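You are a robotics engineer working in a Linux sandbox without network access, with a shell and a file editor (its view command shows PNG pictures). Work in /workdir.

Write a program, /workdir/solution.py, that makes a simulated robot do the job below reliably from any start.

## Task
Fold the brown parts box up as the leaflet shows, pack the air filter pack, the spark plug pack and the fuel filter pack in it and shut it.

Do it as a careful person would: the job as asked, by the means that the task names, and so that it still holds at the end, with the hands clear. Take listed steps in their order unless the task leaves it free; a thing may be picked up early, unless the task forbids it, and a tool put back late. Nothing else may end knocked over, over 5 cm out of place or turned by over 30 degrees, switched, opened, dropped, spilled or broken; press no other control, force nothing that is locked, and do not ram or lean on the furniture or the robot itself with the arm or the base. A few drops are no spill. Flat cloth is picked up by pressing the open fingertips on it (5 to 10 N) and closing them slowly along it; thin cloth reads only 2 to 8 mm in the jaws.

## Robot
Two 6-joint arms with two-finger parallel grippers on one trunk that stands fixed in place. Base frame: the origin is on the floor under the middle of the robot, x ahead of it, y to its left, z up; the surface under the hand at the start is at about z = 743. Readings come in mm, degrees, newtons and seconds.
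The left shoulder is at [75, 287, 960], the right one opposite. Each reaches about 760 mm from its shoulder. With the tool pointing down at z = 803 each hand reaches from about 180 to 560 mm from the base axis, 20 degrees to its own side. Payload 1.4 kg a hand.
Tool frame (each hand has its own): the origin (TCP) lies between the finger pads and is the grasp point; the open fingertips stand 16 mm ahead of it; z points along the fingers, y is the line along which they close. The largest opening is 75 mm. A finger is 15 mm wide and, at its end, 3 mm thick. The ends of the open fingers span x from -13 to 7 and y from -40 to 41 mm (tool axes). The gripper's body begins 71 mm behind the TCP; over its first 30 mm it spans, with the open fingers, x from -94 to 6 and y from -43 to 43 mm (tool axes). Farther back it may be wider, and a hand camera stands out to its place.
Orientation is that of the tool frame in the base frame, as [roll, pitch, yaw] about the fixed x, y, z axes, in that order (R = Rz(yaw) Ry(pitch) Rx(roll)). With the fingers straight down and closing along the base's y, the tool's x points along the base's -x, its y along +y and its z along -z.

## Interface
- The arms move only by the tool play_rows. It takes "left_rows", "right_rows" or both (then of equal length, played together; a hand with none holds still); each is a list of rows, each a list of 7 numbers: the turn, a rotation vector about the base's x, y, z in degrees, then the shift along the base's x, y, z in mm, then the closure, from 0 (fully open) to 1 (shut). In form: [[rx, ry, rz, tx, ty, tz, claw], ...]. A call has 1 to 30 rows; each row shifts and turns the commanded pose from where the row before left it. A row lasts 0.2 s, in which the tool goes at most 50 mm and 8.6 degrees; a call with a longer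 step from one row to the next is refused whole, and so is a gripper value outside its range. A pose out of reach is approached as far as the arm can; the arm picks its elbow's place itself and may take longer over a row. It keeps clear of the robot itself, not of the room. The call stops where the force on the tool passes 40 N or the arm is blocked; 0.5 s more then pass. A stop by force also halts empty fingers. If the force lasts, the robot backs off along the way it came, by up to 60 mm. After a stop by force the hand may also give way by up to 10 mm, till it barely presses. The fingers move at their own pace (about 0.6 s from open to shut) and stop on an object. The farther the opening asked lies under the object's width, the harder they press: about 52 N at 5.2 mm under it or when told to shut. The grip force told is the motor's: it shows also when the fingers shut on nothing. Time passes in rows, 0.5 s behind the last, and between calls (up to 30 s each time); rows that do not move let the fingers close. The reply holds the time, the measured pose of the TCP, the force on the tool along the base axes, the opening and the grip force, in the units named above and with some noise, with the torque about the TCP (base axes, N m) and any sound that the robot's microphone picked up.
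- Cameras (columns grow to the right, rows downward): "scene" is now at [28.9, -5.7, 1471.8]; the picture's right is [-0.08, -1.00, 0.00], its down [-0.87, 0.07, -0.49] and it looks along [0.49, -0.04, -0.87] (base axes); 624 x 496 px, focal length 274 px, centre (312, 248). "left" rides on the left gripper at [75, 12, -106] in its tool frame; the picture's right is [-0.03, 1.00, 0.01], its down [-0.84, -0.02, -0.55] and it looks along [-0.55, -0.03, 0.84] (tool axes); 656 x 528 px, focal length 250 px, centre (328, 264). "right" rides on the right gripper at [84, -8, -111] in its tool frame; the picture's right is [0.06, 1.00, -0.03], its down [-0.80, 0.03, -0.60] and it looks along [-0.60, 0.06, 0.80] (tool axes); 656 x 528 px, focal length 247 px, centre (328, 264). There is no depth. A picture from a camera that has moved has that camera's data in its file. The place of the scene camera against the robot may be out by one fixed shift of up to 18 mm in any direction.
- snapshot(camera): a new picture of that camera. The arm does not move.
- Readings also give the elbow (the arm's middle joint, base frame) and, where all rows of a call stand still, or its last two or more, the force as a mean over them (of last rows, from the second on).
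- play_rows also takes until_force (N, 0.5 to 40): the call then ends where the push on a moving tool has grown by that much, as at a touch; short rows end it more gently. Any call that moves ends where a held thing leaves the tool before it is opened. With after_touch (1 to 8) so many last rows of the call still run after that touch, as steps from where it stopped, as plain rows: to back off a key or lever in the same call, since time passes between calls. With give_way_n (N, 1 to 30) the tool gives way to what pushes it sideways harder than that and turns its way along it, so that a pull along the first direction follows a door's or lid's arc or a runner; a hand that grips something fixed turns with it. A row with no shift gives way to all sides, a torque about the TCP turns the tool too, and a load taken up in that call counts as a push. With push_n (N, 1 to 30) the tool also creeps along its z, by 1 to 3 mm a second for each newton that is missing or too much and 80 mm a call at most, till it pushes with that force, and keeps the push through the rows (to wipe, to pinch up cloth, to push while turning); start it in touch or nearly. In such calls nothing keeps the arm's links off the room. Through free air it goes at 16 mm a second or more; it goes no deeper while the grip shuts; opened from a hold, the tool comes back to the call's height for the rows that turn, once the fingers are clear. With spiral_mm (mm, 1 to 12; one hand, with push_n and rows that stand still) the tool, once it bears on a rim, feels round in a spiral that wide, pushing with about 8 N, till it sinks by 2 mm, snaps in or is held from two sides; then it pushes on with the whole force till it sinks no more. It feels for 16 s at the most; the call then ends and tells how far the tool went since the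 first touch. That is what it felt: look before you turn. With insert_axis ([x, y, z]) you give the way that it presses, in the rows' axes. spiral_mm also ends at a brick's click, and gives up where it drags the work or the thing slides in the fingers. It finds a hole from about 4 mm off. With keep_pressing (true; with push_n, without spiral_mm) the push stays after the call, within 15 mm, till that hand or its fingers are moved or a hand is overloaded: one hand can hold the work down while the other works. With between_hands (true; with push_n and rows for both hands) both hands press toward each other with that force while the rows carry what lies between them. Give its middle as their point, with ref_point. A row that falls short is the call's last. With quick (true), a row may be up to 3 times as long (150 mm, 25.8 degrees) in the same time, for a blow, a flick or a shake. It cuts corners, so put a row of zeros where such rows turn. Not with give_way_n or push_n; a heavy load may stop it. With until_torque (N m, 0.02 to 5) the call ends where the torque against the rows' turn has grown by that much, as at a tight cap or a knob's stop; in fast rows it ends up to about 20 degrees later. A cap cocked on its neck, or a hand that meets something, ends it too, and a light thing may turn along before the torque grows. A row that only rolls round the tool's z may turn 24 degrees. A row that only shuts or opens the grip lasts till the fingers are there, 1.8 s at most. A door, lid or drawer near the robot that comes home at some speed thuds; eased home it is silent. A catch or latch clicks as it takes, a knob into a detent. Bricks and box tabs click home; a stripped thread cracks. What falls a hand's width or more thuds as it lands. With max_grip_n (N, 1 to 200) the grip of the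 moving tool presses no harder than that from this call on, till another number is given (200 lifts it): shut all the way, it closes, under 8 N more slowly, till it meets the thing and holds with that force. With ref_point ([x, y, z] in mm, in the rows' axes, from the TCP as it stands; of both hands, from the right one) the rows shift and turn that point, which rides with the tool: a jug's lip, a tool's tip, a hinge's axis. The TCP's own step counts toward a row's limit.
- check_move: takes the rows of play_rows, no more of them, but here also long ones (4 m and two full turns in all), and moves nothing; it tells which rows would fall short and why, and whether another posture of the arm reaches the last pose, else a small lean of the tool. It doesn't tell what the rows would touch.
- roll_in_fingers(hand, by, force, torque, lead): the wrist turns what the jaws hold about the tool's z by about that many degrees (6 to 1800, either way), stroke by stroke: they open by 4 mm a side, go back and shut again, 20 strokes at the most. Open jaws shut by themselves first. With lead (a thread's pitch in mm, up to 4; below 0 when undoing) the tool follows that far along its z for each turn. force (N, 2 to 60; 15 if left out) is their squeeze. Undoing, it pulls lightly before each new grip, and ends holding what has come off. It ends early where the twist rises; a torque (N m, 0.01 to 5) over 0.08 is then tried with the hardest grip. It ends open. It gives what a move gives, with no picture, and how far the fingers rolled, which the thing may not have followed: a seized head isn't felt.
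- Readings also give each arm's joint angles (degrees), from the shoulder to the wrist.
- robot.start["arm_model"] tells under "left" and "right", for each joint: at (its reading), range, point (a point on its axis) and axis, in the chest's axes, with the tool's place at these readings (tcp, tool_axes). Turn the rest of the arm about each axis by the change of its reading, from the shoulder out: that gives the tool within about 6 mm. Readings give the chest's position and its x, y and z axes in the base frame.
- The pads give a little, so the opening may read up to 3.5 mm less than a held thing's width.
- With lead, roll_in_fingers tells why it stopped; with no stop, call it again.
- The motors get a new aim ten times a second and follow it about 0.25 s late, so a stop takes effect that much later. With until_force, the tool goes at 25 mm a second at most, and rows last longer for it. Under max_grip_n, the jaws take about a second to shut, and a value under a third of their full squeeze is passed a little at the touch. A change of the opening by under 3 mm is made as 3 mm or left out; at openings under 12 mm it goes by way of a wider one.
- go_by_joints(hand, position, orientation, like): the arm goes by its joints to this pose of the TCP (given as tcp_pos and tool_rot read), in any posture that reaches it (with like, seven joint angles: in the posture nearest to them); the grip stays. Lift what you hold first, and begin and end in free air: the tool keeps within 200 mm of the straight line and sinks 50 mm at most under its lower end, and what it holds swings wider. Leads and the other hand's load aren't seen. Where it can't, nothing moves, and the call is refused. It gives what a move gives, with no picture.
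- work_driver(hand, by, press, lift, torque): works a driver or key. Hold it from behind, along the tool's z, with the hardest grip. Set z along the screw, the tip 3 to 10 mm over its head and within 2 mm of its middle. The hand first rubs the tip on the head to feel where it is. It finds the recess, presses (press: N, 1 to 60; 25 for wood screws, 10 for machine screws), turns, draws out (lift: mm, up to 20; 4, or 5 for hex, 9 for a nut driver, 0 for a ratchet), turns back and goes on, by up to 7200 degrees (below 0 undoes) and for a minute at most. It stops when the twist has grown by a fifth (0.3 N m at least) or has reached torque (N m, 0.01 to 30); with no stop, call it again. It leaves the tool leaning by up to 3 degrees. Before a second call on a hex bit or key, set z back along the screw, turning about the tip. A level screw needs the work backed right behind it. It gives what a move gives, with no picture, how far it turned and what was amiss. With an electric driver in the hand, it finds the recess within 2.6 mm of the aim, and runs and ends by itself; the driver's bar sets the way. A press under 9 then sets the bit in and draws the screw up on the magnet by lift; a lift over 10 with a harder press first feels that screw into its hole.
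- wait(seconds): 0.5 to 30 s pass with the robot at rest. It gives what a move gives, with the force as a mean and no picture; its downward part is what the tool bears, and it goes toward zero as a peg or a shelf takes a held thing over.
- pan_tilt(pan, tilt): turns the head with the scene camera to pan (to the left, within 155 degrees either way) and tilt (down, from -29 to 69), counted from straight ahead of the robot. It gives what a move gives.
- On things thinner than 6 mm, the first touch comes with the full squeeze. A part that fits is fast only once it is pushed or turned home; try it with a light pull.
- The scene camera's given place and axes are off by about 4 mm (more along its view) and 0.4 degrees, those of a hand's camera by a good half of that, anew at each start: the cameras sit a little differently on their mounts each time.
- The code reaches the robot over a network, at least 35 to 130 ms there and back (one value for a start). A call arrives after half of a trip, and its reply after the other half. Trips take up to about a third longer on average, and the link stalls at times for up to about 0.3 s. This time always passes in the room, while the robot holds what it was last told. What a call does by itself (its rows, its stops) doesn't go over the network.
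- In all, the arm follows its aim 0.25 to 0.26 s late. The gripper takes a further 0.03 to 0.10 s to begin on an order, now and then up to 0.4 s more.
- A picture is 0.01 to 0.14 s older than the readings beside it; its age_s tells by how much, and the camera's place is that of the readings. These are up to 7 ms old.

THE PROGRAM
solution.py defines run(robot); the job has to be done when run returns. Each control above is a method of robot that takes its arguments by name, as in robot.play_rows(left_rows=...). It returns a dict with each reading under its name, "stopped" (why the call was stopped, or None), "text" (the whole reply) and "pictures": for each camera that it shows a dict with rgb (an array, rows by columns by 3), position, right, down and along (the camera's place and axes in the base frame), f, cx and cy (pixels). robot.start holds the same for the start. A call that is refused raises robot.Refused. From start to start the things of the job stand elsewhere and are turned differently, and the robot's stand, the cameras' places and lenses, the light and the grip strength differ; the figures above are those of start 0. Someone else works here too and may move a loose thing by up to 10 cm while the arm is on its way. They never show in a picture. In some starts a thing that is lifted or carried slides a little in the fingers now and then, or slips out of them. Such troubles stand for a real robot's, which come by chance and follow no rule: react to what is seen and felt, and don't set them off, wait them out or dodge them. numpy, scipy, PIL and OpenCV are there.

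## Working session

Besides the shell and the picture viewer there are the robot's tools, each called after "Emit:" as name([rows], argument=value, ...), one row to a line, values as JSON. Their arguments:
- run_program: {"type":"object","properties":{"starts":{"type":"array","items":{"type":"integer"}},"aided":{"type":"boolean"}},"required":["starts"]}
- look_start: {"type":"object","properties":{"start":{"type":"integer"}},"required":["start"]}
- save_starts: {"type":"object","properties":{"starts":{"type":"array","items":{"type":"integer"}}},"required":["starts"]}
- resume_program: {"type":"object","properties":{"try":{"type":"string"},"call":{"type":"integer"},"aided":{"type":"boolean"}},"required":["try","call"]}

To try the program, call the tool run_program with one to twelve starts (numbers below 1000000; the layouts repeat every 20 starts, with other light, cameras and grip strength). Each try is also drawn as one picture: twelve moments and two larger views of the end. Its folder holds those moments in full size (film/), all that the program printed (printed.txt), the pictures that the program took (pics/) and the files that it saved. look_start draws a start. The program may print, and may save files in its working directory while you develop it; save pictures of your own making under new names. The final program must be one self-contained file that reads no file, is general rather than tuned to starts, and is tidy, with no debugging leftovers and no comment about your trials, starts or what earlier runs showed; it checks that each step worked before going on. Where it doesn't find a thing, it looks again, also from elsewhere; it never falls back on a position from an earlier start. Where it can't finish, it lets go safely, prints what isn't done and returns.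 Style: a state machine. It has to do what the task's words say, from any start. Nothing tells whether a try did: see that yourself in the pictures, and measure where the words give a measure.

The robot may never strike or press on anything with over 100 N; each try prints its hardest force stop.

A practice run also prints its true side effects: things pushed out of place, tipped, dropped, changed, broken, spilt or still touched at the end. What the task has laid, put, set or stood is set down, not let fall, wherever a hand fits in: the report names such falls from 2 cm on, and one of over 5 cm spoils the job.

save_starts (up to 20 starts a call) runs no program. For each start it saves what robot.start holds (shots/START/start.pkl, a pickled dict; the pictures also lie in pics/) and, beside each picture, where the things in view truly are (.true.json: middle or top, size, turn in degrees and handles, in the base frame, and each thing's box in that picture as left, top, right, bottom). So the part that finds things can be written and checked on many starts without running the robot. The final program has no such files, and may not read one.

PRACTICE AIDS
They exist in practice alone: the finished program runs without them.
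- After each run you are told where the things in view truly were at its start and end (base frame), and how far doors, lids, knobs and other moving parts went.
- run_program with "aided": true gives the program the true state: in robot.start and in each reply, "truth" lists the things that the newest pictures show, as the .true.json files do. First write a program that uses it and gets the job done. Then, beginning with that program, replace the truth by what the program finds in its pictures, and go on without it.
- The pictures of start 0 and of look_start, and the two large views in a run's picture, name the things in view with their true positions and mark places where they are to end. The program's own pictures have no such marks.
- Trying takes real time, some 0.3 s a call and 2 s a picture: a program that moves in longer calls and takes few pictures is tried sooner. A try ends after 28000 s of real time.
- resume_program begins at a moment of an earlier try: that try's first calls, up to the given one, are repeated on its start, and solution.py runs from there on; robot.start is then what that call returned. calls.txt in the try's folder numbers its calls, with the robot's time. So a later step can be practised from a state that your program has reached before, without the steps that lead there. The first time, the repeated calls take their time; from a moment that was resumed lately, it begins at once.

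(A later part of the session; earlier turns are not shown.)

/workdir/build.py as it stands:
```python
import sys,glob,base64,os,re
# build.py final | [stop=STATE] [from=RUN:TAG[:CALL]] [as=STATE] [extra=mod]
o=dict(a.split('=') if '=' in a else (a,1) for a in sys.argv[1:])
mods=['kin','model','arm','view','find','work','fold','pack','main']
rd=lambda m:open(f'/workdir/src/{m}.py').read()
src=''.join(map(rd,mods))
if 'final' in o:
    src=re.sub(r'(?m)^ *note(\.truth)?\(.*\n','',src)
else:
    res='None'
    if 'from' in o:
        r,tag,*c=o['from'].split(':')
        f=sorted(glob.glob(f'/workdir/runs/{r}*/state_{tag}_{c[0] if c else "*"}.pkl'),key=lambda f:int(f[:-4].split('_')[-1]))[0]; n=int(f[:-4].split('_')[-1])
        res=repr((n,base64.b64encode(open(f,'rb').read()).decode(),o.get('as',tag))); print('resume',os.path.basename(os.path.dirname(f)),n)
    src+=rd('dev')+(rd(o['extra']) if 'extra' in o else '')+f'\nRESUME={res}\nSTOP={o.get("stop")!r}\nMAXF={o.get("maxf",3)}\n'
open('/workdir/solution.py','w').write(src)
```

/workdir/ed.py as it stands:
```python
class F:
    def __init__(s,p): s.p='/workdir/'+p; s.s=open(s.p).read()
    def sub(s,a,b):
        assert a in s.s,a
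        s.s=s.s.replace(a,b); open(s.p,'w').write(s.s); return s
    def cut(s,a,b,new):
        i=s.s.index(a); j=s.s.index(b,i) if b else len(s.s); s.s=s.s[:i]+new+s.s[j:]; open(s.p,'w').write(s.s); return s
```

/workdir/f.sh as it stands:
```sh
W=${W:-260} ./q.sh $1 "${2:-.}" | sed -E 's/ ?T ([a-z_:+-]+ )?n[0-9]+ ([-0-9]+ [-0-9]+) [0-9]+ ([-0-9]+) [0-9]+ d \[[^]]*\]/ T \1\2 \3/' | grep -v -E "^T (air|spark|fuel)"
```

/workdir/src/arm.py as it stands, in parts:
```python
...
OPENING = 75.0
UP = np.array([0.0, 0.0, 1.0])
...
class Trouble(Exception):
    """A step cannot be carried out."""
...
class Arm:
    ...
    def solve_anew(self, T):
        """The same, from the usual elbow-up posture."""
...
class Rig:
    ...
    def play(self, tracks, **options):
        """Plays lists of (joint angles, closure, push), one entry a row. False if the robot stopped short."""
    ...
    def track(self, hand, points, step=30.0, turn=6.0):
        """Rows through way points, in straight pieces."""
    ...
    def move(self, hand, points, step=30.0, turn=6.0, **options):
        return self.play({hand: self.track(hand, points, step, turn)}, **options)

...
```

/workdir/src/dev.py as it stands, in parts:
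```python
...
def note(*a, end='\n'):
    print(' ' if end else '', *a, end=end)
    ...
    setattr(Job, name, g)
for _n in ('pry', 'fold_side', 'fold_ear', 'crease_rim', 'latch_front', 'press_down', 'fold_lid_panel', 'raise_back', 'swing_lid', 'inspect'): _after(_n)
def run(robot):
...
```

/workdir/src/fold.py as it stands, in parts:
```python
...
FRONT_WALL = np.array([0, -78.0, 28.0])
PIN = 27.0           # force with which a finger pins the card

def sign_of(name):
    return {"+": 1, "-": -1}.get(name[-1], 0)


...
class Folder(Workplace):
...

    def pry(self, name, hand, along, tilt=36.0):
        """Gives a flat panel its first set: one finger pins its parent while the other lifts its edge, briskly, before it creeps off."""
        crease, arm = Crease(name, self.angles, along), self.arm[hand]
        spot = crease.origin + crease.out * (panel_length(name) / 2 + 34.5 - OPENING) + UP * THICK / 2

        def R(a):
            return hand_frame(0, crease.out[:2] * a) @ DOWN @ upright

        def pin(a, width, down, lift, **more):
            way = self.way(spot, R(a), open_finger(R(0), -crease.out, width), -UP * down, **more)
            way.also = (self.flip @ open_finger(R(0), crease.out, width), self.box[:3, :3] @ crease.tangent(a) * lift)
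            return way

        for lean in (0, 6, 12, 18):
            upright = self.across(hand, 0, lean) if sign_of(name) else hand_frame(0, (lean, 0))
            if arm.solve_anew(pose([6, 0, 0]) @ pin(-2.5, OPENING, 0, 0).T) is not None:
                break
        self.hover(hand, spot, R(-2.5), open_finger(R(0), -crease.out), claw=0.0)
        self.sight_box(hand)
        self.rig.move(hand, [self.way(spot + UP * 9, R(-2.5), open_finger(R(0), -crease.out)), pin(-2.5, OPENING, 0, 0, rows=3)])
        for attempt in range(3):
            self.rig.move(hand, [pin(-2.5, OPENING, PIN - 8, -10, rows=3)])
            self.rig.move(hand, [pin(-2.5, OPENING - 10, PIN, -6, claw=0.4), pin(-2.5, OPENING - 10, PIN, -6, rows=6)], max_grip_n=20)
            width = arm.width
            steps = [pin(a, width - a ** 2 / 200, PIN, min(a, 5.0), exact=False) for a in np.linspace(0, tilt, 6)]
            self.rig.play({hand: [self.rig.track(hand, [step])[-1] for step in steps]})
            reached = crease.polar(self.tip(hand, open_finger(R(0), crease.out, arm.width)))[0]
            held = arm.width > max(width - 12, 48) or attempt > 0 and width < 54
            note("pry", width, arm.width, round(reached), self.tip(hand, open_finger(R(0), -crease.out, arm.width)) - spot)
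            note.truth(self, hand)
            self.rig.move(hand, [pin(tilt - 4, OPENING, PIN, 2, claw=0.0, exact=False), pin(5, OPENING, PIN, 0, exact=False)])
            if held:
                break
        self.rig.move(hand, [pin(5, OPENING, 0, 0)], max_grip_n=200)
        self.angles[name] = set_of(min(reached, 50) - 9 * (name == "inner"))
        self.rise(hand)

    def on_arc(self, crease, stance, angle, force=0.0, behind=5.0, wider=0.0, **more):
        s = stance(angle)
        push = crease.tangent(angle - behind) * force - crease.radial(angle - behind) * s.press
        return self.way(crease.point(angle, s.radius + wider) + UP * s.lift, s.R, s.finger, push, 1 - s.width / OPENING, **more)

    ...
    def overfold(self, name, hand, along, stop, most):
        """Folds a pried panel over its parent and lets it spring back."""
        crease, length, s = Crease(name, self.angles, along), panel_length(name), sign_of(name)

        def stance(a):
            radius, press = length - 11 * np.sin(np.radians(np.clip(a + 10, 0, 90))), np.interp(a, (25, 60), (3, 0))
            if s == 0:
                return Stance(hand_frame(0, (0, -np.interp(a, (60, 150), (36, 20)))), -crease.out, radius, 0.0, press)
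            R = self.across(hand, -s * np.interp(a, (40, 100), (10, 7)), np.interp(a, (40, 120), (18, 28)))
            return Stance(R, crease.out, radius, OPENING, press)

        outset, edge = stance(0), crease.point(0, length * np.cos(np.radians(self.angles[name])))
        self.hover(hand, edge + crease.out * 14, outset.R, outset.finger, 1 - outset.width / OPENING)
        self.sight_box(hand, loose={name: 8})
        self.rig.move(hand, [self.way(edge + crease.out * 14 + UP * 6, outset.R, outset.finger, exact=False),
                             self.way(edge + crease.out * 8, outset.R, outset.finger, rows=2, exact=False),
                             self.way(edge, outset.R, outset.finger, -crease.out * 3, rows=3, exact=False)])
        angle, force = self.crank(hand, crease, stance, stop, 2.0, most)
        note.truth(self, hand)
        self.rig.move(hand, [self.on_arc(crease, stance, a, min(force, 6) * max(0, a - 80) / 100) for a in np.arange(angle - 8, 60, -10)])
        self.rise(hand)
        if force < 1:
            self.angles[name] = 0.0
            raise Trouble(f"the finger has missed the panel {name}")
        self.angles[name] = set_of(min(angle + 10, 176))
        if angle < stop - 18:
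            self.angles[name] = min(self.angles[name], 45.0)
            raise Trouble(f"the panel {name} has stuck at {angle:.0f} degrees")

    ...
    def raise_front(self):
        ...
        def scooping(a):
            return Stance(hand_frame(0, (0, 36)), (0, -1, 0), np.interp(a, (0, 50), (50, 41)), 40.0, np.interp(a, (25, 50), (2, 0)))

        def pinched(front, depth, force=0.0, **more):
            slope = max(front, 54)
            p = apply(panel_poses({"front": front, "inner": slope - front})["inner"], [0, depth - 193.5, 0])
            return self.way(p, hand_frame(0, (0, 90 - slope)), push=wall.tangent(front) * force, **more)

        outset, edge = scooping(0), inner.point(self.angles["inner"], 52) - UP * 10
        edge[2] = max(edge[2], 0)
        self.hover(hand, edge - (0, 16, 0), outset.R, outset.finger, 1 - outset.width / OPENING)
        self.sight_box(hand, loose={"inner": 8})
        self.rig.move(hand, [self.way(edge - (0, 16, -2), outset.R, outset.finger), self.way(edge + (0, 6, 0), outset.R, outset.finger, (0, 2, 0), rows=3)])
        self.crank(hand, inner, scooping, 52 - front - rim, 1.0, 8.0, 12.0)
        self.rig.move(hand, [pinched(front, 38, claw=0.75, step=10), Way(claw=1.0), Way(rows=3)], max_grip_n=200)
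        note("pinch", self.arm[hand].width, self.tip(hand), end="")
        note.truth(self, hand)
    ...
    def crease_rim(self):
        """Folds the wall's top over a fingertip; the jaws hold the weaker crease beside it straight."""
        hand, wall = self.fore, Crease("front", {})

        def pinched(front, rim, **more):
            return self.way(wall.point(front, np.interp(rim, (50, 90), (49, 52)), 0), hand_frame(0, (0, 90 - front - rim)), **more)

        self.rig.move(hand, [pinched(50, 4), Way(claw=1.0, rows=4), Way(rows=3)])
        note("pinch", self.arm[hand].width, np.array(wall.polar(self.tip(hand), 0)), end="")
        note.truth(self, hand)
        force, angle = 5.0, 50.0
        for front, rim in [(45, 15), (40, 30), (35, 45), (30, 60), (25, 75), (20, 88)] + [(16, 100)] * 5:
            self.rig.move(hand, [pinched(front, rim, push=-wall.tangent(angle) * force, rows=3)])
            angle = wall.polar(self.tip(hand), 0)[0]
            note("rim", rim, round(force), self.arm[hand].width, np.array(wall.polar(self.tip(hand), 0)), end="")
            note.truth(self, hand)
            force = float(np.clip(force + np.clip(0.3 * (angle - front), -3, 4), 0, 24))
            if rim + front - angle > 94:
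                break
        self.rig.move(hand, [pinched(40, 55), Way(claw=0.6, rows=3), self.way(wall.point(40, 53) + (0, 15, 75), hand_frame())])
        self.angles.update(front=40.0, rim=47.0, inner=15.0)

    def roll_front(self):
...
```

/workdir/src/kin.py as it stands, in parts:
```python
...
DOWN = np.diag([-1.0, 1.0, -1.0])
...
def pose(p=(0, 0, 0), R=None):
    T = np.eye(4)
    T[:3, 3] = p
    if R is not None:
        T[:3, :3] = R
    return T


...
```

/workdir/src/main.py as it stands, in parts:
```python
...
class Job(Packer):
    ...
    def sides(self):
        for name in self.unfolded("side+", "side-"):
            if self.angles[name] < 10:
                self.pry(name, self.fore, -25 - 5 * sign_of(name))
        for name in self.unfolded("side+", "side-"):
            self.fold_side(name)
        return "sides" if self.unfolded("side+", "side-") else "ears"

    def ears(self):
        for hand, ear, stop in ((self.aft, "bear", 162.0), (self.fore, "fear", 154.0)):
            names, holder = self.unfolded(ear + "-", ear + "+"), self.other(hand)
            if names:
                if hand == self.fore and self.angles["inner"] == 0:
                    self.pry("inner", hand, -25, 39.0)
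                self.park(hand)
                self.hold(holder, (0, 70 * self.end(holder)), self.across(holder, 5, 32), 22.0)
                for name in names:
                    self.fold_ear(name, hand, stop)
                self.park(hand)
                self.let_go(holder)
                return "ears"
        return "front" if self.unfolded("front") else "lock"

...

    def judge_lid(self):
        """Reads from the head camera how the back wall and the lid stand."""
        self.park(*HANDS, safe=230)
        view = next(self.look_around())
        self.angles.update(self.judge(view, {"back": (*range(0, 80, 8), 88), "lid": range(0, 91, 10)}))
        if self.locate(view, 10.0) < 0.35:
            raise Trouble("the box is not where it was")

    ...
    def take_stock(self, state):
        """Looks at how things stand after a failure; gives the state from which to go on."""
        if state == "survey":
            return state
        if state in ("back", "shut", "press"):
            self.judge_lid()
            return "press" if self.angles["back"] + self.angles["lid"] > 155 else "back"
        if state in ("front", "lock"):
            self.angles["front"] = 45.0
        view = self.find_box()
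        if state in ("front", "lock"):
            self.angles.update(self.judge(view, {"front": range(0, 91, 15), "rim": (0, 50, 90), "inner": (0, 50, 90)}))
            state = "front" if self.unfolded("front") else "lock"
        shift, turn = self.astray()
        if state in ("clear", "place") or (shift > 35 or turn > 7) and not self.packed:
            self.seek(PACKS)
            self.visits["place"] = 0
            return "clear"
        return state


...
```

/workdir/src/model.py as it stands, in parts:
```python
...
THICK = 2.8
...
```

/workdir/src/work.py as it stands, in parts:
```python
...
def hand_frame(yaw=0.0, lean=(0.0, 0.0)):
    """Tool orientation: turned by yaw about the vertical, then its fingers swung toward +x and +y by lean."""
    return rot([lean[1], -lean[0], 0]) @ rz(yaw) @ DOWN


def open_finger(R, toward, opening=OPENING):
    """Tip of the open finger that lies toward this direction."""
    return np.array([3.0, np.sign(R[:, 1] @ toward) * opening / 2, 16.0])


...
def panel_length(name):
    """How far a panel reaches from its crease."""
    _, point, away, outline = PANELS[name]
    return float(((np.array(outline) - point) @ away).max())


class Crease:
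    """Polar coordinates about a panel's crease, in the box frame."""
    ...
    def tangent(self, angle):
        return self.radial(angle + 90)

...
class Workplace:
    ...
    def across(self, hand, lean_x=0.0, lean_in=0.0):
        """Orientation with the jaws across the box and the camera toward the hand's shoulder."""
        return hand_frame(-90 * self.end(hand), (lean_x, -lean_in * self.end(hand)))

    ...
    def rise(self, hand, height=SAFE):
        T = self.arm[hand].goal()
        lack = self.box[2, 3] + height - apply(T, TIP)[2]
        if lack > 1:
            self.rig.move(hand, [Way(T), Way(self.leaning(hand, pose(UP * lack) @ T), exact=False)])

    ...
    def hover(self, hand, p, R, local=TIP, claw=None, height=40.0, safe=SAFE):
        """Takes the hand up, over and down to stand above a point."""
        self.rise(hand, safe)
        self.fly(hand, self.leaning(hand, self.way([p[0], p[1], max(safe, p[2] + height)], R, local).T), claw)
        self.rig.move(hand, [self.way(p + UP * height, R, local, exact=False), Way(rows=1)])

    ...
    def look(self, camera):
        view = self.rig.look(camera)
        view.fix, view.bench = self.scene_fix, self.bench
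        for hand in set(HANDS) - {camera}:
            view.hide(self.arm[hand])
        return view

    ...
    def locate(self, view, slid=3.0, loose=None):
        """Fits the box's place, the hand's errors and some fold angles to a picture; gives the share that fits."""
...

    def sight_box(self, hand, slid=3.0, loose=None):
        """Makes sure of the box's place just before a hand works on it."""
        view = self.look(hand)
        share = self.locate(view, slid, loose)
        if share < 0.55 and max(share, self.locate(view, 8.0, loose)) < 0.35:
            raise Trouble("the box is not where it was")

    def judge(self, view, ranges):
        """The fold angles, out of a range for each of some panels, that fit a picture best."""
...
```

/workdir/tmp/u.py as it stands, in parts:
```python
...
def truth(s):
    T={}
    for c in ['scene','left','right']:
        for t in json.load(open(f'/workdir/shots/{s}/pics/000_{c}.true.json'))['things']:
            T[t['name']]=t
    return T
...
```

```bash
cd /workdir && python3 - <<'E'
from ed import F
F('src/fold.py').cut('    def pry(self','    def on_arc','''    def pry(self, name, hand, along, tilt=36.0):
        """Gives a flat panel its first set: one finger pins its parent while the other flicks its edge up, before that creeps off."""
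        crease, arm = Crease(name, self.angles, along), self.arm[hand]
        spot = crease.origin + crease.out * (panel_length(name) / 2 + 34.5 - OPENING) + UP * THICK / 2

        def R(a):
            return hand_frame(0, crease.out[:2] * a) @ DOWN @ upright

        def pin(a, width, down, lift, inward=0.0, **more):
            way = self.way(spot, R(a), open_finger(R(0), -crease.out, width), -UP * down - crease.out * inward, **more)
            way.also = (self.flip @ open_finger(R(0), crease.out, width), self.box[:3, :3] @ crease.tangent(a) * lift)
            return way

        for lean in range(0, 19, 3):
            upright = self.across(hand, 0, lean) if sign_of(name) else hand_frame(0, (lean, 0))
            if arm.solve_anew(pose([6, 0, 0]) @ pin(-2.5, OPENING, 0, 0).T) is not None:
                break
        finger = open_finger(R(0), -crease.out)
        self.hover(hand, spot, R(-2.5), finger, claw=0.0)
        for _ in range(4):
            self.sight_box(hand)
            self.rig.move(hand, [self.way(spot + UP * 9, R(-2.5), finger), pin(-2.5, OPENING, 0, 0, rows=3)])
            self.rig.move(hand, [pin(-2.5, OPENING, 10, -18, rows=3)])
            self.rig.move(hand, [pin(-2.5, OPENING - 10, PIN, -10, 5, claw=0.4), pin(-2.5, OPENING - 10, PIN, -10, 5, rows=4)], max_grip_n=24)
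            note("pry", lean, arm.width, end="")
            steps = [pin(a, arm.width - a ** 2 / 200, PIN, min(a, 5.0), 5, exact=False) for a in (0, tilt / 2, tilt)]
            self.rig.play({hand: [self.rig.track(hand, [step])[-1] for step in steps]}, quick=True)
            note("", arm.width, end="")
            self.rig.move(hand, [pin(tilt - 4, OPENING, PIN, 2, claw=0.0, exact=False), pin(7, OPENING, 12, 0, exact=False)])
            self.rig.move(hand, [pin(7, OPENING - 14, 4, 0, claw=0.5, rows=4), pin(7, OPENING - 14, 4, 0, rows=4)], max_grip_n=8)
            felt = arm.width > 44        # the raised outer finger has met the edge
            note("", arm.width, end="")
            self.rig.move(hand, [pin(7, OPENING, 0, 0, claw=0.0, rows=4), self.way(spot + UP * 40, R(0), finger, exact=False)], max_grip_n=200)
            note.truth(self, hand)
            if felt:
                self.angles[name] = 18.0
                return self.rise(hand)
            self.angles[name] = 4.0
        raise Trouble(f"the edge of the panel {name} does not stay up")

''').sub("PIN = 27.0","PIN = 24.0").sub('''            self.angles[name] = 0.0
            raise Trouble(f"the finger has missed''','''            self.angles[name] = 6.0
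            raise Trouble(f"the finger has missed''')
F('src/work.py').cut('    def sight_box','    def judge','''    def sight_box(self, hand, slid=3.0, loose=None):
        """Makes sure of the box's place just before a hand works on it."""
        view, unsure = self.look(hand), {name: 8 for name, angle in self.angles.items() if 0 < angle < 80}
        share = self.locate(view, slid, loose)
        if share < 0.55 and max(share, self.locate(view, 8.0, {**unsure, **(loose or {})})) < 0.35:
            raise Trouble("the box is not where it was")

''')
F('src/main.py').sub("self.pry(name, self.fore, -25 - 5 * sign_of(name))","self.pry(name, self.fore, -35 - 15 * sign_of(name))").sub(
'''(shift > 35 or turn > 7) and not self.packed''','''(shift > 35 or turn > 7 or abs(self.box[0, 3] - 394) > 18) and not self.packed''').sub(
'''self.angles["inner"] == 0:
                    self.pry''','''self.angles["inner"] < 10:
                    self.pry''').sub('''self.angles["inner"] == 0:
            self.pry''','''self.angles["inner"] < 10:
            self.pry''')
F('src/dev.py').sub("('pry', 'fold_side',","('fold_side',")
E
./f.sh 068_start36 | cut -c1-220 | grep -B8 -A8 -E "stuck|40 N" | head -60; ./f.sh 068 '##|^ #' | cut -c1-130
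```

```text
 pry 65.0 43.8 50 [-2.5 -2.1 -5.1]
 T 385 -85 -3 side+=7
 pry 62.0 43.5 44 [2.3 0.7 -5.4]
 T 380 -83 -3 side+=9
 pry 50.5 48.0 45 [2.6 0.7 -4.9]
 T 380 -83 -3 side+=50
 T pry:side+ 379 -83 -3 side+=20
 locate right 0.95 101 [-5.8 1.4 -0.2] {}
 # 202 stopped in row 6 (right hand): the force on the tool passed its limit at 40 N (the readings are from after the stop); 
 pry 66.8 60.0 28 [-7.5 -4.3 1.1]
 T 380 -83 -3 side-=7
 T pry:side- 380 -83 -3
 hold left [-3.5 7.3 -10.1] [-1.3 2.5 28.2]
 locate right 0.95 147 [-0.8 1 0.2] {'side+': -1.0}
 17/2/-5 28/2/-5 39/2/-4 48/2/1 56/3/-0 68/4/-1 83/4/-1 93/3/-1 102/4/-1 120/4/-0 137/4/-1 138/3/-6 140/5/-6 141/7/-6 144/8/-5 147/10/-5 150/11/-5 154/13/-4 155/14/-3 156/14/-3 156/15/-3
 T 380 -83 -3 fear+=-25 side+=145 bear+=-25
 T fold_side:side+ 381 -84 -3 fear+=-9 side+=74 bear+=-9
--
 T 383 -82 -5 side-=153 bear-=-52 fear-=-52
 T fold_side:side- 383 -82 -5 side-=79 bear-=-25 fear-=-25
 T end 383 -82 -5
== ears call 284 t 425.6
 hold right [-4.4 -1.7 -3.1] [-2.7 0.1 24.1]
 locate left 0.64 190 [4.3 1.5 -1.6] {'side-': -3.0, 'bear-': -4.0}
 -13/1/-1 0/0/-1 14/0/-0 20/0/1 31/1/2 35/1/3 39/3/4 41/4/5 44/6/5 47/6/5
 T 383 -82 -5 side-=96 bear-=51 back=-5 lid=4
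!! Trouble ears 305 the ear bear- has stuck at 47 degrees g fold_ear
 T clear 384 -82 -5 side-=88 bear-=21 back=-0 lid=0
 blank [386 -81 734.5 -4 ] 0.9349148
 locate scene 0.85 332 [-1.3 -0.6 -0.8] {}
== ears call 315 t 470.6
 hold right [-3.4 -3 -3.4] [-1.4 0.6 21 ]
 locate left 0.87 163 [1 -0.3 -0.4] {'side-': 1.0, 'bear-': -0.0}
 -10/1/-2 3/0/-1 5/0/-1 24/2/-3 32/1/5 35/2/6 45/3/6 58/4/4 87/3/9 102/2/6 120/2/3 135/1/4 147/1/3 161/1/1
 T 384 -83 -5 side-=80 bear-=165
## runs/068_start24
## runs/068_start30
## runs/068_start31
## runs/068_start32
## runs/068_start33
## runs/068_start34
## runs/068_start35
## runs/068_start36
## runs/068_start38
## runs/068_start39
```

```bash
cd /workdir && python3 - <<'E'
from ed import F
F('src/fold.py').sub('52) - UP * 10','52) - UP * 16').sub('''            if rim + front - angle > 94:
                break
''','''            if rim + front - angle > 94:
                break
        if self.arm[hand].width < 1:
            raise Trouble("the top of the front wall has slipped out of the fingers")
''')
E
python3 build.py final && python3 dry.py 390 -85 0 | tail -5; python3 build.py
```

```text
['sides:1814>pry:1323', 'ears:1824>pry:1323', 'front:1840>pry:1323', 'wings:1884>pry:1323', 'wings:1884>pry:1323', 'press:1911']
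fly:1048<hover:1055<pry:1307<sides:1814 right joint margin 1;
```

Emit:
run_program(starts=[30,31,32,34,35,37,38,39,40,42], aided=true)

```text
start 30: the program ran to its end; ended at 1104 s after 778 calls; force stops 0; side effects: none; picture: runs/075_start30/film.png
truly, at the start (base frame, mm): brown parts box middle [455.0, -155.0, 732.0], turned -29.0 degrees; air filter pack middle [441.0, 268.0, 741.0], turned 13.0 degrees; brown parts box inside top [456.0, -153.0, 734.0], turned -29.0 degrees; spark plug pack middle [217.0, -262.0, 742.0], turned 57.0 degrees; fuel filter pack middle [426.0, -541.0, 742.0], turned -12.0 degrees; brown parts box inner wall middle [373.0, -301.0, 732.0], turned to -0.0 degrees (shut 90.0, open 0.0); brown parts box wall top middle [387.0, -275.0, 732.0], turned to -0.0 degrees (shut 90.0, open 0.0); brown parts box front wall middle [402.0, -249.0, 732.0], turned to -0.0 degrees (shut 90.0, open 0.0); brown parts box left side middle [347.0, -94.0, 732.0], turned to 0.0 degrees (shut 90.0, open 0.0); brown parts box left back ear middle [400.0, -1.0, 732.0], turned to 0.0 degrees (shut 90.0, open 0.0); brown parts box left front ear middle [295.0, -188.0, 732.0], turned to -0.0 degrees (shut 90.0, open 0.0); brown parts box right front ear middle [509.0, -309.0, 732.0], turned to -0.0 degrees (shut 90.0, open 0.0); brown parts box left lid wing middle [462.0, 88.0, 732.0], turned to 0.0 degrees (shut 90.0, open 0.0); brown parts box back wall middle [508.0, -60.0, 732.0], turned to -0.0 degrees (shut 90.0, open 0.0); brown parts box right side middle [562.0, -215.0, 732.0], turned to 0.0 degrees (shut 90.0, open 0.0); brown parts box lid middle [558.0, 30.0, 732.0], turned to 0.0 degrees (shut 90.0, open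 0.0)
truly, at the end (base frame, mm): brown parts box wall top middle [388.0, -153.0, 785.0], turned to 92.3 degrees (shut 90.0, open 0.0); brown parts box front wall middle [388.0, -156.0, 759.0], turned to 89.5 degrees (shut 90.0, open 0.0); brown parts box inner wall middle [388.0, -149.0, 759.0], turned to 87.0 degrees (shut 90.0, open 0.0); brown parts box left side middle [299.0, -66.0, 759.0], turned to 90.1 degrees (shut 90.0, open 0.0); brown parts box left lid wing middle [308.0, -63.0, 762.0], turned to 102.3 degrees (shut 90.0, open 0.0); brown parts box lid middle [395.0, -67.0, 782.0], turned to 94.7 degrees (shut 90.0, open 0.0)
truly, parts that move: brown parts box inner wall turns from 90 (shut) to 0 (open) degrees: -0 at the start, -0 to 109.5 on the way, 87 at the end; brown parts box wall top turns from 90 (shut) to 0 (open) degrees: -0 at the start, -1 to 97.1 on the way, 92.3 at the end; brown parts box front wall turns from 90 (shut) to 0 (open) degrees: -0 at the start, -1 to 90.5 on the way, 89.5 at the end; brown parts box left side turns from 90 (shut) to 0 (open) degrees: 0 at the start, 0 to 158.2 on the way, 90.1 at the end; brown parts box left back ear turns from 90 (shut) to 0 (open) degrees: 0 at the start, -67.8 to 165.6 on the way, 89.5 at the end; brown parts box left front ear turns from 90 (shut) to 0 (open) degrees: -0 at the start, -67.8 to 158.7 on the way, 89.6 at the end; brown parts box right front ear turns from 90 (shut) to 0 (open) degrees: -0 at the start, -29.3 to 160.6 on the way, 89.6 at the end; brown parts box left lid wing turns from 90 (shut) to 0 (open) degrees: 0 at the start, 0 to 172 on the way, 102.3 at the end

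start 31: the program ran to its end; ended at 1161 s after 817 calls; force stops 0; side effects: none; picture: runs/075_start31/film.png
truly, at the start (base frame, mm): brown parts box middle [351.0, -48.0, 742.0], turned -15.0 degrees; air filter pack middle [449.0, -318.0, 752.0], turned -47.0 degrees; brown parts box inside top [352.0, -46.0, 743.0], turned -15.0 degrees; spark plug pack middle [287.0, -309.0, 752.0], turned 77.0 degrees; fuel filter pack middle [343.0, 340.0, 752.0], turned 141.0 degrees; brown parts box inner wall middle [309.0, -210.0, 742.0], turned to -0.0 degrees (shut 90.0, open 0.0); brown parts box wall top middle [316.0, -182.0, 742.0], turned to -0.0 degrees (shut 90.0, open 0.0); brown parts box left back ear middle [260.0, 87.0, 742.0], turned to 0.0 degrees (shut 90.0, open 0.0); brown parts box front wall middle [324.0, -153.0, 742.0], turned to -0.0 degrees (shut 90.0, open 0.0); brown parts box left side middle [232.0, -17.0, 742.0], turned to 0.0 degrees (shut 90.0, open 0.0); brown parts box back wall middle [379.0, 57.0, 742.0], turned to -0.0 degrees (shut 90.0, open 0.0); brown parts box right front ear middle [443.0, -183.0, 742.0], turned to -0.0 degrees (shut 90.0, open 0.0); brown parts box left front ear middle [205.0, -121.0, 742.0], turned to -0.0 degrees (shut 90.0, open 0.0); brown parts box left lid wing middle [297.0, 188.0, 742.0], turned to 0.0 degrees (shut 90.0, open 0.0); brown parts box lid middle [405.0, 156.0, 742.0], turned to 0.0 degrees (shut 90.0, open 0.0); brown parts box right side middle [470.0, -79.0, 742.0], turned to 0.0 degrees (shut 90.0, open 0.0)
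truly, at the end (base frame, mm): brown parts box middle [396.0, -86.0, 742.0], turned -3.0 degrees; air filter pack middle [388.0, -72.0, 755.0], turned 86.0 degrees; brown parts box inside top [397.0, -84.0, 743.0], turned -3.0 degrees; spark plug pack middle [337.0, -63.0, 755.0], turned 85.0 degrees; fuel filter pack middle [445.0, -76.0, 755.0], turned 86.0 degrees; brown parts box wall top middle [392.0, -165.0, 795.0], turned to 93.1 degrees (shut 90.0, open 0.0); brown parts box front wall middle [392.0, -168.0, 768.0], turned to 89.5 degrees (shut 90.0, open 0.0); brown parts box lid flap middle [412.0, 218.0, 756.0], turned to 38.9 degrees (shut 90.0, open 0.0); brown parts box inner wall middle [393.0, -161.0, 768.0], turned to 86.1 degrees (shut 90.0, open 0.0); brown parts box left lid wing middle [300.0, 134.0, 755.0], turned to 38.8 degrees (shut 90.0, open 0.0); brown parts box left side middle [300.0, -81.0, 768.0], turned to 90.0 degrees (shut 90.0, open 0.0); brown parts box lid middle [407.0, 125.0, 742.0], turned to -0.0 degrees (shut 90.0, open 0.0); green shorts middle [402.0, -785.0, 767.0], its own corners (two of the hem, then the upper outer ends) [[445.0, -824.0, 742.0], [442.0, -697.0, 741.0], [443.0, -756.0, 753.0], [491.0, -787.0, 742.0]], the middle of its top edge [429.0, -645.0, 774.0], 24% lying open; brown parts box right side middle [493.0, -91.0, 768.0], turned to 89.6 degrees (shut 90.0, open 0.0)
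truly, parts that move: brown parts box inner wall turns from 90 (shut) to 0 (open) degrees: -0 at the start, -0.1 to 109.6 on the way, 86.1 at the end; brown parts box wall top turns from 90 (shut) to 0 (open) degrees: -0 at the start, -0.7 to 97.2 on the way, 93.1 at the end; brown parts box left back ear turns from 90 (shut) to 0 (open) degrees: 0 at the start, -68.6 to 165.1 on the way, 83.9 at the end; brown parts box front wall turns from 90 (shut) to 0 (open) degrees: -0 at the start, -1 to 90.7 on the way, 89.5 at the end; brown parts box left side turns from 90 (shut) to 0 (open) degrees: 0 at the start, 0 to 158.3 on the way, 90 at the end; brown parts box back wall turns from 90 (shut) to 0 (open) degrees: -0 at the start, -0.4 to 0.4 on the way, 0 at the end; brown parts box right front ear turns from 90 (shut) to 0 (open) degrees: -0 at the start, -32.7 to 160.3 on the way, 89.6 at the end; brown parts box left front ear turns from 90 (shut) to 0 (open) degrees: -0 at the start, -68.6 to 161.1 on the way, 89.6 at the end

start 32: the program ran to its end; ended at 511 s after 336 calls; force stops 0; side effects: none; picture: runs/075_start32/film.png
truly, at the start (base frame, mm): brown parts box middle [380.0, -8.0, 751.0], turned 16.0 degrees; air filter pack middle [324.0, -358.0, 761.0], turned 1.0 degrees; brown parts box inside top [379.0, -6.0, 753.0], turned 16.0 degrees; spark plug pack middle [443.0, -247.0, 762.0], turned -145.0 degrees; fuel filter pack middle [264.0, 397.0, 762.0], turned -62.0 degrees; brown parts box inner wall middle [426.0, -169.0, 751.0], turned to -0.0 degrees (shut 90.0, open 0.0); brown parts box wall top middle [418.0, -140.0, 751.0], turned to -0.0 degrees (shut 90.0, open 0.0); brown parts box left front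 ear middle [291.0, -145.0, 751.0], turned to -0.0 degrees (shut 90.0, open 0.0); brown parts box back wall middle [350.0, 97.0, 751.0], turned to -0.0 degrees (shut 90.0, open 0.0); brown parts box lid middle [322.0, 196.0, 751.0], turned to 0.0 degrees (shut 90.0, open 0.0); brown parts box front wall middle [410.0, -112.0, 751.0], turned to -0.0 degrees (shut 90.0, open 0.0); brown parts box left lid wing middle [213.0, 168.0, 751.0], turned to 0.0 degrees (shut 90.0, open 0.0); brown parts box left back ear middle [232.0, 62.0, 751.0], turned to 0.0 degrees (shut 90.0, open 0.0); brown parts box right lid wing middle [429.0, 230.0, 751.0], turned to 0.0 degrees (shut 90.0, open 0.0); brown parts box lid flap middle [294.0, 290.0, 751.0], turned to 0.0 degrees (shut 90.0, open 0.0); brown parts box right back ear middle [468.0, 130.0, 751.0], turned to 0.0 degrees (shut 90.0, open 0.0)
truly, at the end (base frame, mm): brown parts box middle [400.0, -85.0, 751.0], turned -1.0 degrees; air filter pack middle [381.0, -383.0, 761.0], turned 0.0 degrees; brown parts box inside top [400.0, -84.0, 753.0], turned -1.0 degrees; spark plug pack middle [392.0, -457.0, 762.0], turned 180.0 degrees; fuel filter pack middle [264.0, 397.0, 762.0], turned -62.0 degrees; brown parts box left front ear middle [288.0, -188.0, 778.0], turned to -29.9 degrees (shut 90.0, open 0.0); brown parts box lid flap middle [404.0, 224.0, 751.0], turned to 0.2 degrees (shut 90.0, open 0.0); brown parts box inner wall middle [398.0, -253.0, 753.0], turned to 0.1 degrees (shut 90.0, open 0.0); brown parts box wall top middle [399.0, -224.0, 752.0], turned to -0.1 degrees (shut 90.0, open 0.0); brown parts box left lid wing middle [290.0, 130.0, 751.0], turned to 0.0 degrees (shut 90.0, open 0.0); brown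 parts box front wall middle [399.0, -194.0, 752.0], turned to 0.9 degrees (shut 90.0, open 0.0); brown parts box lid middle [402.0, 126.0, 751.0], turned to 0.0 degrees (shut 90.0, open 0.0); brown parts box left side middle [303.0, -84.0, 778.0], turned to 89.4 degrees (shut 90.0, open 0.0); brown parts box right front ear middle [507.0, -194.0, 775.0], turned to -3.2 degrees (shut 90.0, open 0.0); brown parts box right lid wing middle [515.0, 128.0, 751.0], turned to 0.1 degrees (shut 90.0, open 0.0); brown parts box left back ear middle [314.0, 21.0, 778.0], turned to 19.3 degrees (shut 90.0, open 0.0)
truly, parts that move: brown parts box inner wall turns from 90 (shut) to 0 (open) degrees: -0 at the start, -0 to 0.1 on the way, 0.1 at the end; brown parts box wall top turns from 90 (shut) to 0 (open) degrees: -0 at the start, -0.1 to -0 on the way, -0.1 at the end; brown parts box left front ear turns from 90 (shut) to 0 (open) degrees: -0 at the start, -58.1 to -0 on the way, -29.9 at the end; brown parts box back wall turns from 90 (shut) to 0 (open) degrees: -0 at the start, -6 to 0.1 on the way, -0 at the end; brown parts box lid turns from 90 (shut) to 0 (open) degrees: 0 at the start, -0.1 to 4.1 on the way, 0 at the end; brown parts box front wall turns from 90 (shut) to 0 (open) degrees: -0 at the start, -0 to 1.7 on the way, 0.9 at the end; brown parts box left lid wing turns from 90 (shut) to 0 (open) degrees: 0 at the start, 0 to 0.1 on the way, 0 at the end; brown parts box left back ear turns from 90 (shut) to 0 (open) degrees: 0 at the start, -58 to 50.1 on the way, 19.3 at the end

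start 34: the program ran to its end; ended at 499 s after 312 calls; force stops 0; side effects: none; picture: runs/075_start34/film.png
truly, at the start (base frame, mm): brown parts box middle [394.0, -10.0, 742.0], turned 3.0 degrees; air filter pack middle [302.0, -405.0, 753.0], turned -97.0 degrees; brown parts box inside top [394.0, -8.0, 744.0], turned 3.0 degrees; spark plug pack middle [470.0, -269.0, 753.0], turned -16.0 degrees; fuel filter pack middle [348.0, 380.0, 753.0], turned -24.0 degrees; brown parts box lid flap middle [377.0, 300.0, 742.0], turned to 0.0 degrees (shut 90.0, open 0.0); brown parts box left front ear middle [277.0, -124.0, 742.0], turned to -0.0 degrees (shut 90.0, open 0.0); brown parts box wall top middle [402.0, -148.0, 742.0], turned to -0.0 degrees (shut 90.0, open 0.0); brown parts box inner wall middle [403.0, -177.0, 742.0], turned to -0.0 degrees (shut 90.0, open 0.0); brown parts box front wall middle [400.0, -118.0, 742.0], turned to -0.0 degrees (shut 90.0, open 0.0); brown parts box left side middle [271.0, -16.0, 742.0], turned to 0.0 degrees (shut 90.0, open 0.0); brown parts box lid middle [382.0, 201.0, 742.0], turned to 0.0 degrees (shut 90.0, open 0.0); brown parts box left lid wing middle [270.0, 198.0, 742.0], turned to 0.0 degrees (shut 90.0, open 0.0); brown parts box right lid wing middle [495.0, 211.0, 742.0], turned to 0.0 degrees (shut 90.0, open 0.0); brown parts box right front ear middle [523.0, -110.0, 742.0], turned to -0.0 degrees (shut 90.0, open 0.0); brown parts box left back ear middle [265.0, 91.0, 742.0], turned to 0.0 degrees (shut 90.0, open 0.0)
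truly, at the end (base frame, mm): brown parts box middle [391.0, -80.0, 743.0], turned 1.0 degrees; air filter pack middle [302.0, -405.0, 753.0], turned -97.0 degrees; brown parts box inside top [391.0, -78.0, 744.0], turned 1.0 degrees; spark plug pack middle [403.0, -379.0, 753.0], turned -1.0 degrees; fuel filter pack middle [348.0, 380.0, 753.0], turned -24.0 degrees; brown parts box lid flap middle [387.0, 230.0, 743.0], turned to 0.0 degrees (shut 90.0, open 0.0); brown parts box inner wall middle [393.0, -247.0, 743.0], turned to 0.0 degrees (shut 90.0, open 0.0); brown parts box left front ear middle [269.0, -189.0, 743.0], turned to 0.0 degrees (shut 90.0, open 0.0); brown parts box wall top middle [393.0, -218.0, 743.0], turned to -0.1 degrees (shut 90.0, open 0.0); brown parts box front wall middle [393.0, -188.0, 743.0], turned to 0.0 degrees (shut 90.0, open 0.0); brown parts box left lid wing middle [276.0, 133.0, 743.0], turned to 0.0 degrees (shut 90.0, open 0.0); brown parts box lid middle [388.0, 132.0, 742.0], turned to 0.0 degrees (shut 90.0, open 0.0); brown parts box right front ear middle [503.0, -185.0, 766.0], turned to -12.9 degrees (shut 90.0, open 0.0); brown parts box left side middle [268.0, -81.0, 743.0], turned to 0.4 degrees (shut 90.0, open 0.0); brown parts box right lid wing middle [501.0, 136.0, 743.0], turned to 0.0 degrees (shut 90.0, open 0.0); brown parts box left back ear middle [267.0, 26.0, 743.0], turned to 0.2 degrees (shut 90.0, open 0.0)
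truly, parts that move: brown parts box lid flap turns from 90 (shut) to 0 (open) degrees: 0 at the start, 0 to 0 on the way, 0 at the end; brown parts box left front ear turns from 90 (shut) to 0 (open) degrees: -0 at the start, -0 to -0 on the way, 0 at the end; brown parts box wall top turns from 90 (shut) to 0 (open) degrees: -0 at the start, -0.1 to -0 on the way, -0.1 at the end; brown parts box inner wall turns from 90 (shut) to 0 (open) degrees: -0 at the start, -0 to 0.1 on the way, 0 at the end; brown parts box front wall turns from 90 (shut) to 0 (open) degrees: -0 at the start, -0 to 0.2 on the way, 0 at the end; brown parts box left side turns from 90 (shut) to 0 (open) degrees: 0 at the start, 0 to 1 on the way, 0.4 at the end; brown parts box lid turns from 90 (shut) to 0 (open) degrees: 0 at the start, -0.1 to 0 on the way, 0 at the end; brown parts box left lid wing turns from 90 (shut) to 0 (open) degrees: 0 at the start, 0 to 0.1 on the way, 0 at the end

start 35: the program ran to its end; ended at 808 s after 527 calls; force stops 0; side effects: none; picture: runs/075_start35/film.png
truly, at the start (base frame, mm): brown parts box middle [437.0, 137.0, 741.0], turned -156.0 degrees; air filter pack middle [510.0, -293.0, 751.0], turned -103.0 degrees; brown parts box inside top [438.0, 135.0, 742.0], turned -156.0 degrees; spark plug pack middle [555.0, 339.0, 751.0], turned 97.0 degrees; fuel filter pack middle [357.0, -278.0, 751.0], turned 117.0 degrees; brown parts box front wall middle [393.0, 236.0, 741.0], turned to -0.0 degrees (shut 90.0, open 0.0); brown parts box wall top middle [381.0, 263.0, 741.0], turned to -0.0 degrees (shut 90.0, open 0.0); brown parts box right back ear middle [368.0, -11.0, 741.0], turned to 0.0 degrees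 (shut 90.0, open 0.0); brown parts box right front ear middle [281.0, 186.0, 741.0], turned to -0.0 degrees (shut 90.0, open 0.0); brown parts box inner wall middle [370.0, 290.0, 741.0], turned to -0.0 degrees (shut 90.0, open 0.0); brown parts box right lid wing middle [421.0, -105.0, 741.0], turned to 0.0 degrees (shut 90.0, open 0.0); brown parts box right side middle [325.0, 87.0, 741.0], turned to 0.0 degrees (shut 90.0, open 0.0); brown parts box left front ear middle [506.0, 285.0, 741.0], turned to -0.0 degrees (shut 90.0, open 0.0); brown parts box left side middle [550.0, 187.0, 741.0], turned to 0.0 degrees (shut 90.0, open 0.0); brown parts box back wall middle [481.0, 38.0, 741.0], turned to -0.0 degrees (shut 90.0, open 0.0); brown parts box lid middle [523.0, -56.0, 741.0], turned to 0.0 degrees (shut 90.0, open 0.0)
truly, at the end (base frame, mm): brown parts box middle [413.0, 85.0, 741.0], turned -177.0 degrees; air filter pack middle [401.0, -372.0, 751.0], turned 180.0 degrees; brown parts box inside top [413.0, 83.0, 742.0], turned -177.0 degrees; spark plug pack middle [404.0, 388.0, 751.0], turned -1.0 degrees; fuel filter pack middle [386.0, -448.0, 751.0], turned 0.0 degrees; brown parts box right front ear middle [296.0, 182.0, 767.0], turned to -34.3 degrees (shut 90.0, open 0.0); brown parts box inner wall middle [406.0, 252.0, 742.0], turned to 0.0 degrees (shut 90.0, open 0.0); brown parts box wall top middle [407.0, 223.0, 742.0], turned to -0.0 degrees (shut 90.0, open 0.0); brown parts box lid flap middle [427.0, -225.0, 741.0], turned to 0.1 degrees (shut 90.0, open 0.0); brown parts box front wall middle [408.0, 193.0, 741.0], turned to 0.9 degrees (shut 90.0, open 0.0); brown parts box right lid wing middle [310.0, -135.0, 741.0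], turned to 0.1 degrees (shut 90.0, open 0.0); brown parts box right side middle [317.0, 80.0, 767.0], turned to 90.0 degrees (shut 90.0, open 0.0); brown parts box left front ear middle [517.0, 197.0, 765.0], turned to -8.5 degrees (shut 90.0, open 0.0); brown parts box lid middle [423.0, -126.0, 741.0], turned to 0.0 degrees (shut 90.0, open 0.0); brown parts box right back ear middle [333.0, -24.0, 767.0], turned to 23.8 degrees (shut 90.0, open 0.0)
truly, parts that move: brown parts box front wall turns from 90 (shut) to 0 (open) degrees: -0 at the start, -0 to 1.3 on the way, 0.9 at the end; brown parts box wall top turns from 90 (shut) to 0 (open) degrees: -0 at the start, -0.1 to -0 on the way, -0 at the end; brown parts box right back ear turns from 90 (shut) to 0 (open) degrees: 0 at the start, -72 to 58.9 on the way, 23.8 at the end; brown parts box right front ear turns from 90 (shut) to 0 (open) degrees: -0 at the start, -72.1 to 0.1 on the way, -34.3 at the end; brown parts box inner wall turns from 90 (shut) to 0 (open) degrees: -0 at the start, -0 to 0.1 on the way, 0 at the end; brown parts box right lid wing turns from 90 (shut) to 0 (open) degrees: 0 at the start, 0 to 0.1 on the way, 0.1 at the end; brown parts box right side turns from 90 (shut) to 0 (open) degrees: 0 at the start, 0 to 159.3 on the way, 90 at the end; brown parts box left front ear turns from 90 (shut) to 0 (open) degrees: -0 at the start, -24.4 to -0 on the way, -8.5 at the end

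start 37: the program ran to its end; ended at 1242 s after 863 calls; force stops 3, the hardest at 41 N; side effects: none; picture: runs/075_start37/film.png
truly, at the start (base frame, mm): brown parts box middle [505.0, 17.0, 745.0], turned 53.0 degrees; air filter pack middle [387.0, -386.0, 754.0], turned 50.0 degrees; brown parts box inside top [504.0, 18.0, 747.0], turned 53.0 degrees; spark plug pack middle [574.0, -274.0, 756.0], turned 158.0 degrees; fuel filter pack middle [582.0, 317.0, 755.0], turned 85.0 degrees; brown parts box left lid wing middle [266.0, 57.0, 745.0], turned to 0.0 degrees (shut 90.0, open 0.0); brown parts box lid middle [336.0, 144.0, 745.0], turned to -0.0 degrees (shut 90.0, open 0.0); brown parts box back wall middle [418.0, 82.0, 745.0], turned to -0.0 degrees (shut 90.0, open 0.0); brown parts box left back ear middle [345.0, -16.0, 745.0], turned to 0.0 degrees (shut 90.0, open 0.0); brown parts box lid flap middle [258.0, 204.0, 745.0], turned to -0.0 degrees (shut 90.0, open 0.0); brown parts box right lid wing middle [401.0, 236.0, 745.0], turned to 0.0 degrees (shut 90.0, open 0.0); brown parts box left side middle [431.0, -81.0, 745.0], turned to 0.0 degrees (shut 90.0, open 0.0); brown parts box right back ear middle [493.0, 180.0, 745.0], turned to 0.0 degrees (shut 90.0, open 0.0); brown parts box right side middle [579.0, 116.0, 745.0], turned to -0.0 degrees (shut 90.0, open 0.0); brown parts box left front ear middle [517.0, -146.0, 745.0], turned to -0.0 degrees (shut 90.0, open 0.0); brown parts box front wall middle [591.0, -48.0, 745.0], turned to -0.0 degrees (shut 90.0, open 0.0)
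truly, at the end (base frame, mm): brown parts box middle [404.0, -53.0, 745.0], turned 0.0 degrees; air filter pack middle [398.0, -46.0, 757.0], turned 91.0 degrees; brown parts box inside top [404.0, -52.0, 747.0], turned 0.0 degrees; spark plug pack middle [346.0, -50.0, 759.0], turned -90.0 degrees; fuel filter pack middle [455.0, -50.0, 758.0], turned -89.0 degrees; brown parts box lid flap middle [403.0, 252.0, 759.0], turned to 38.5 degrees (shut 90.0, open 0.0); brown parts box left lid wing middle [292.0, 161.0, 752.0], turned to 20.1 degrees (shut 90.0, open 0.0); brown parts box wall top middle [404.0, -132.0, 798.0], turned to 90.0 degrees (shut 90.0, open 0.0); brown parts box front wall middle [404.0, -135.0, 772.0], turned to 89.5 degrees (shut 90.0, open 0.0); brown parts box inner wall middle [404.0, -128.0, 772.0], turned to 89.2 degrees (shut 90.0, open 0.0); brown parts box lid middle [403.0, 158.0, 745.0], turned to -0.0 degrees (shut 90.0, open 0.0); brown parts box right front ear middle [471.0, -132.0, 772.0], turned to 89.6 degrees (shut 90.0, open 0.0); brown parts box left side middle [307.0, -54.0, 772.0], turned to 90.9 degrees (shut 90.0, open 0.0); brown parts box right lid wing middle [511.0, 162.0, 757.0], turned to 36.6 degrees (shut 90.0, open 0.0)
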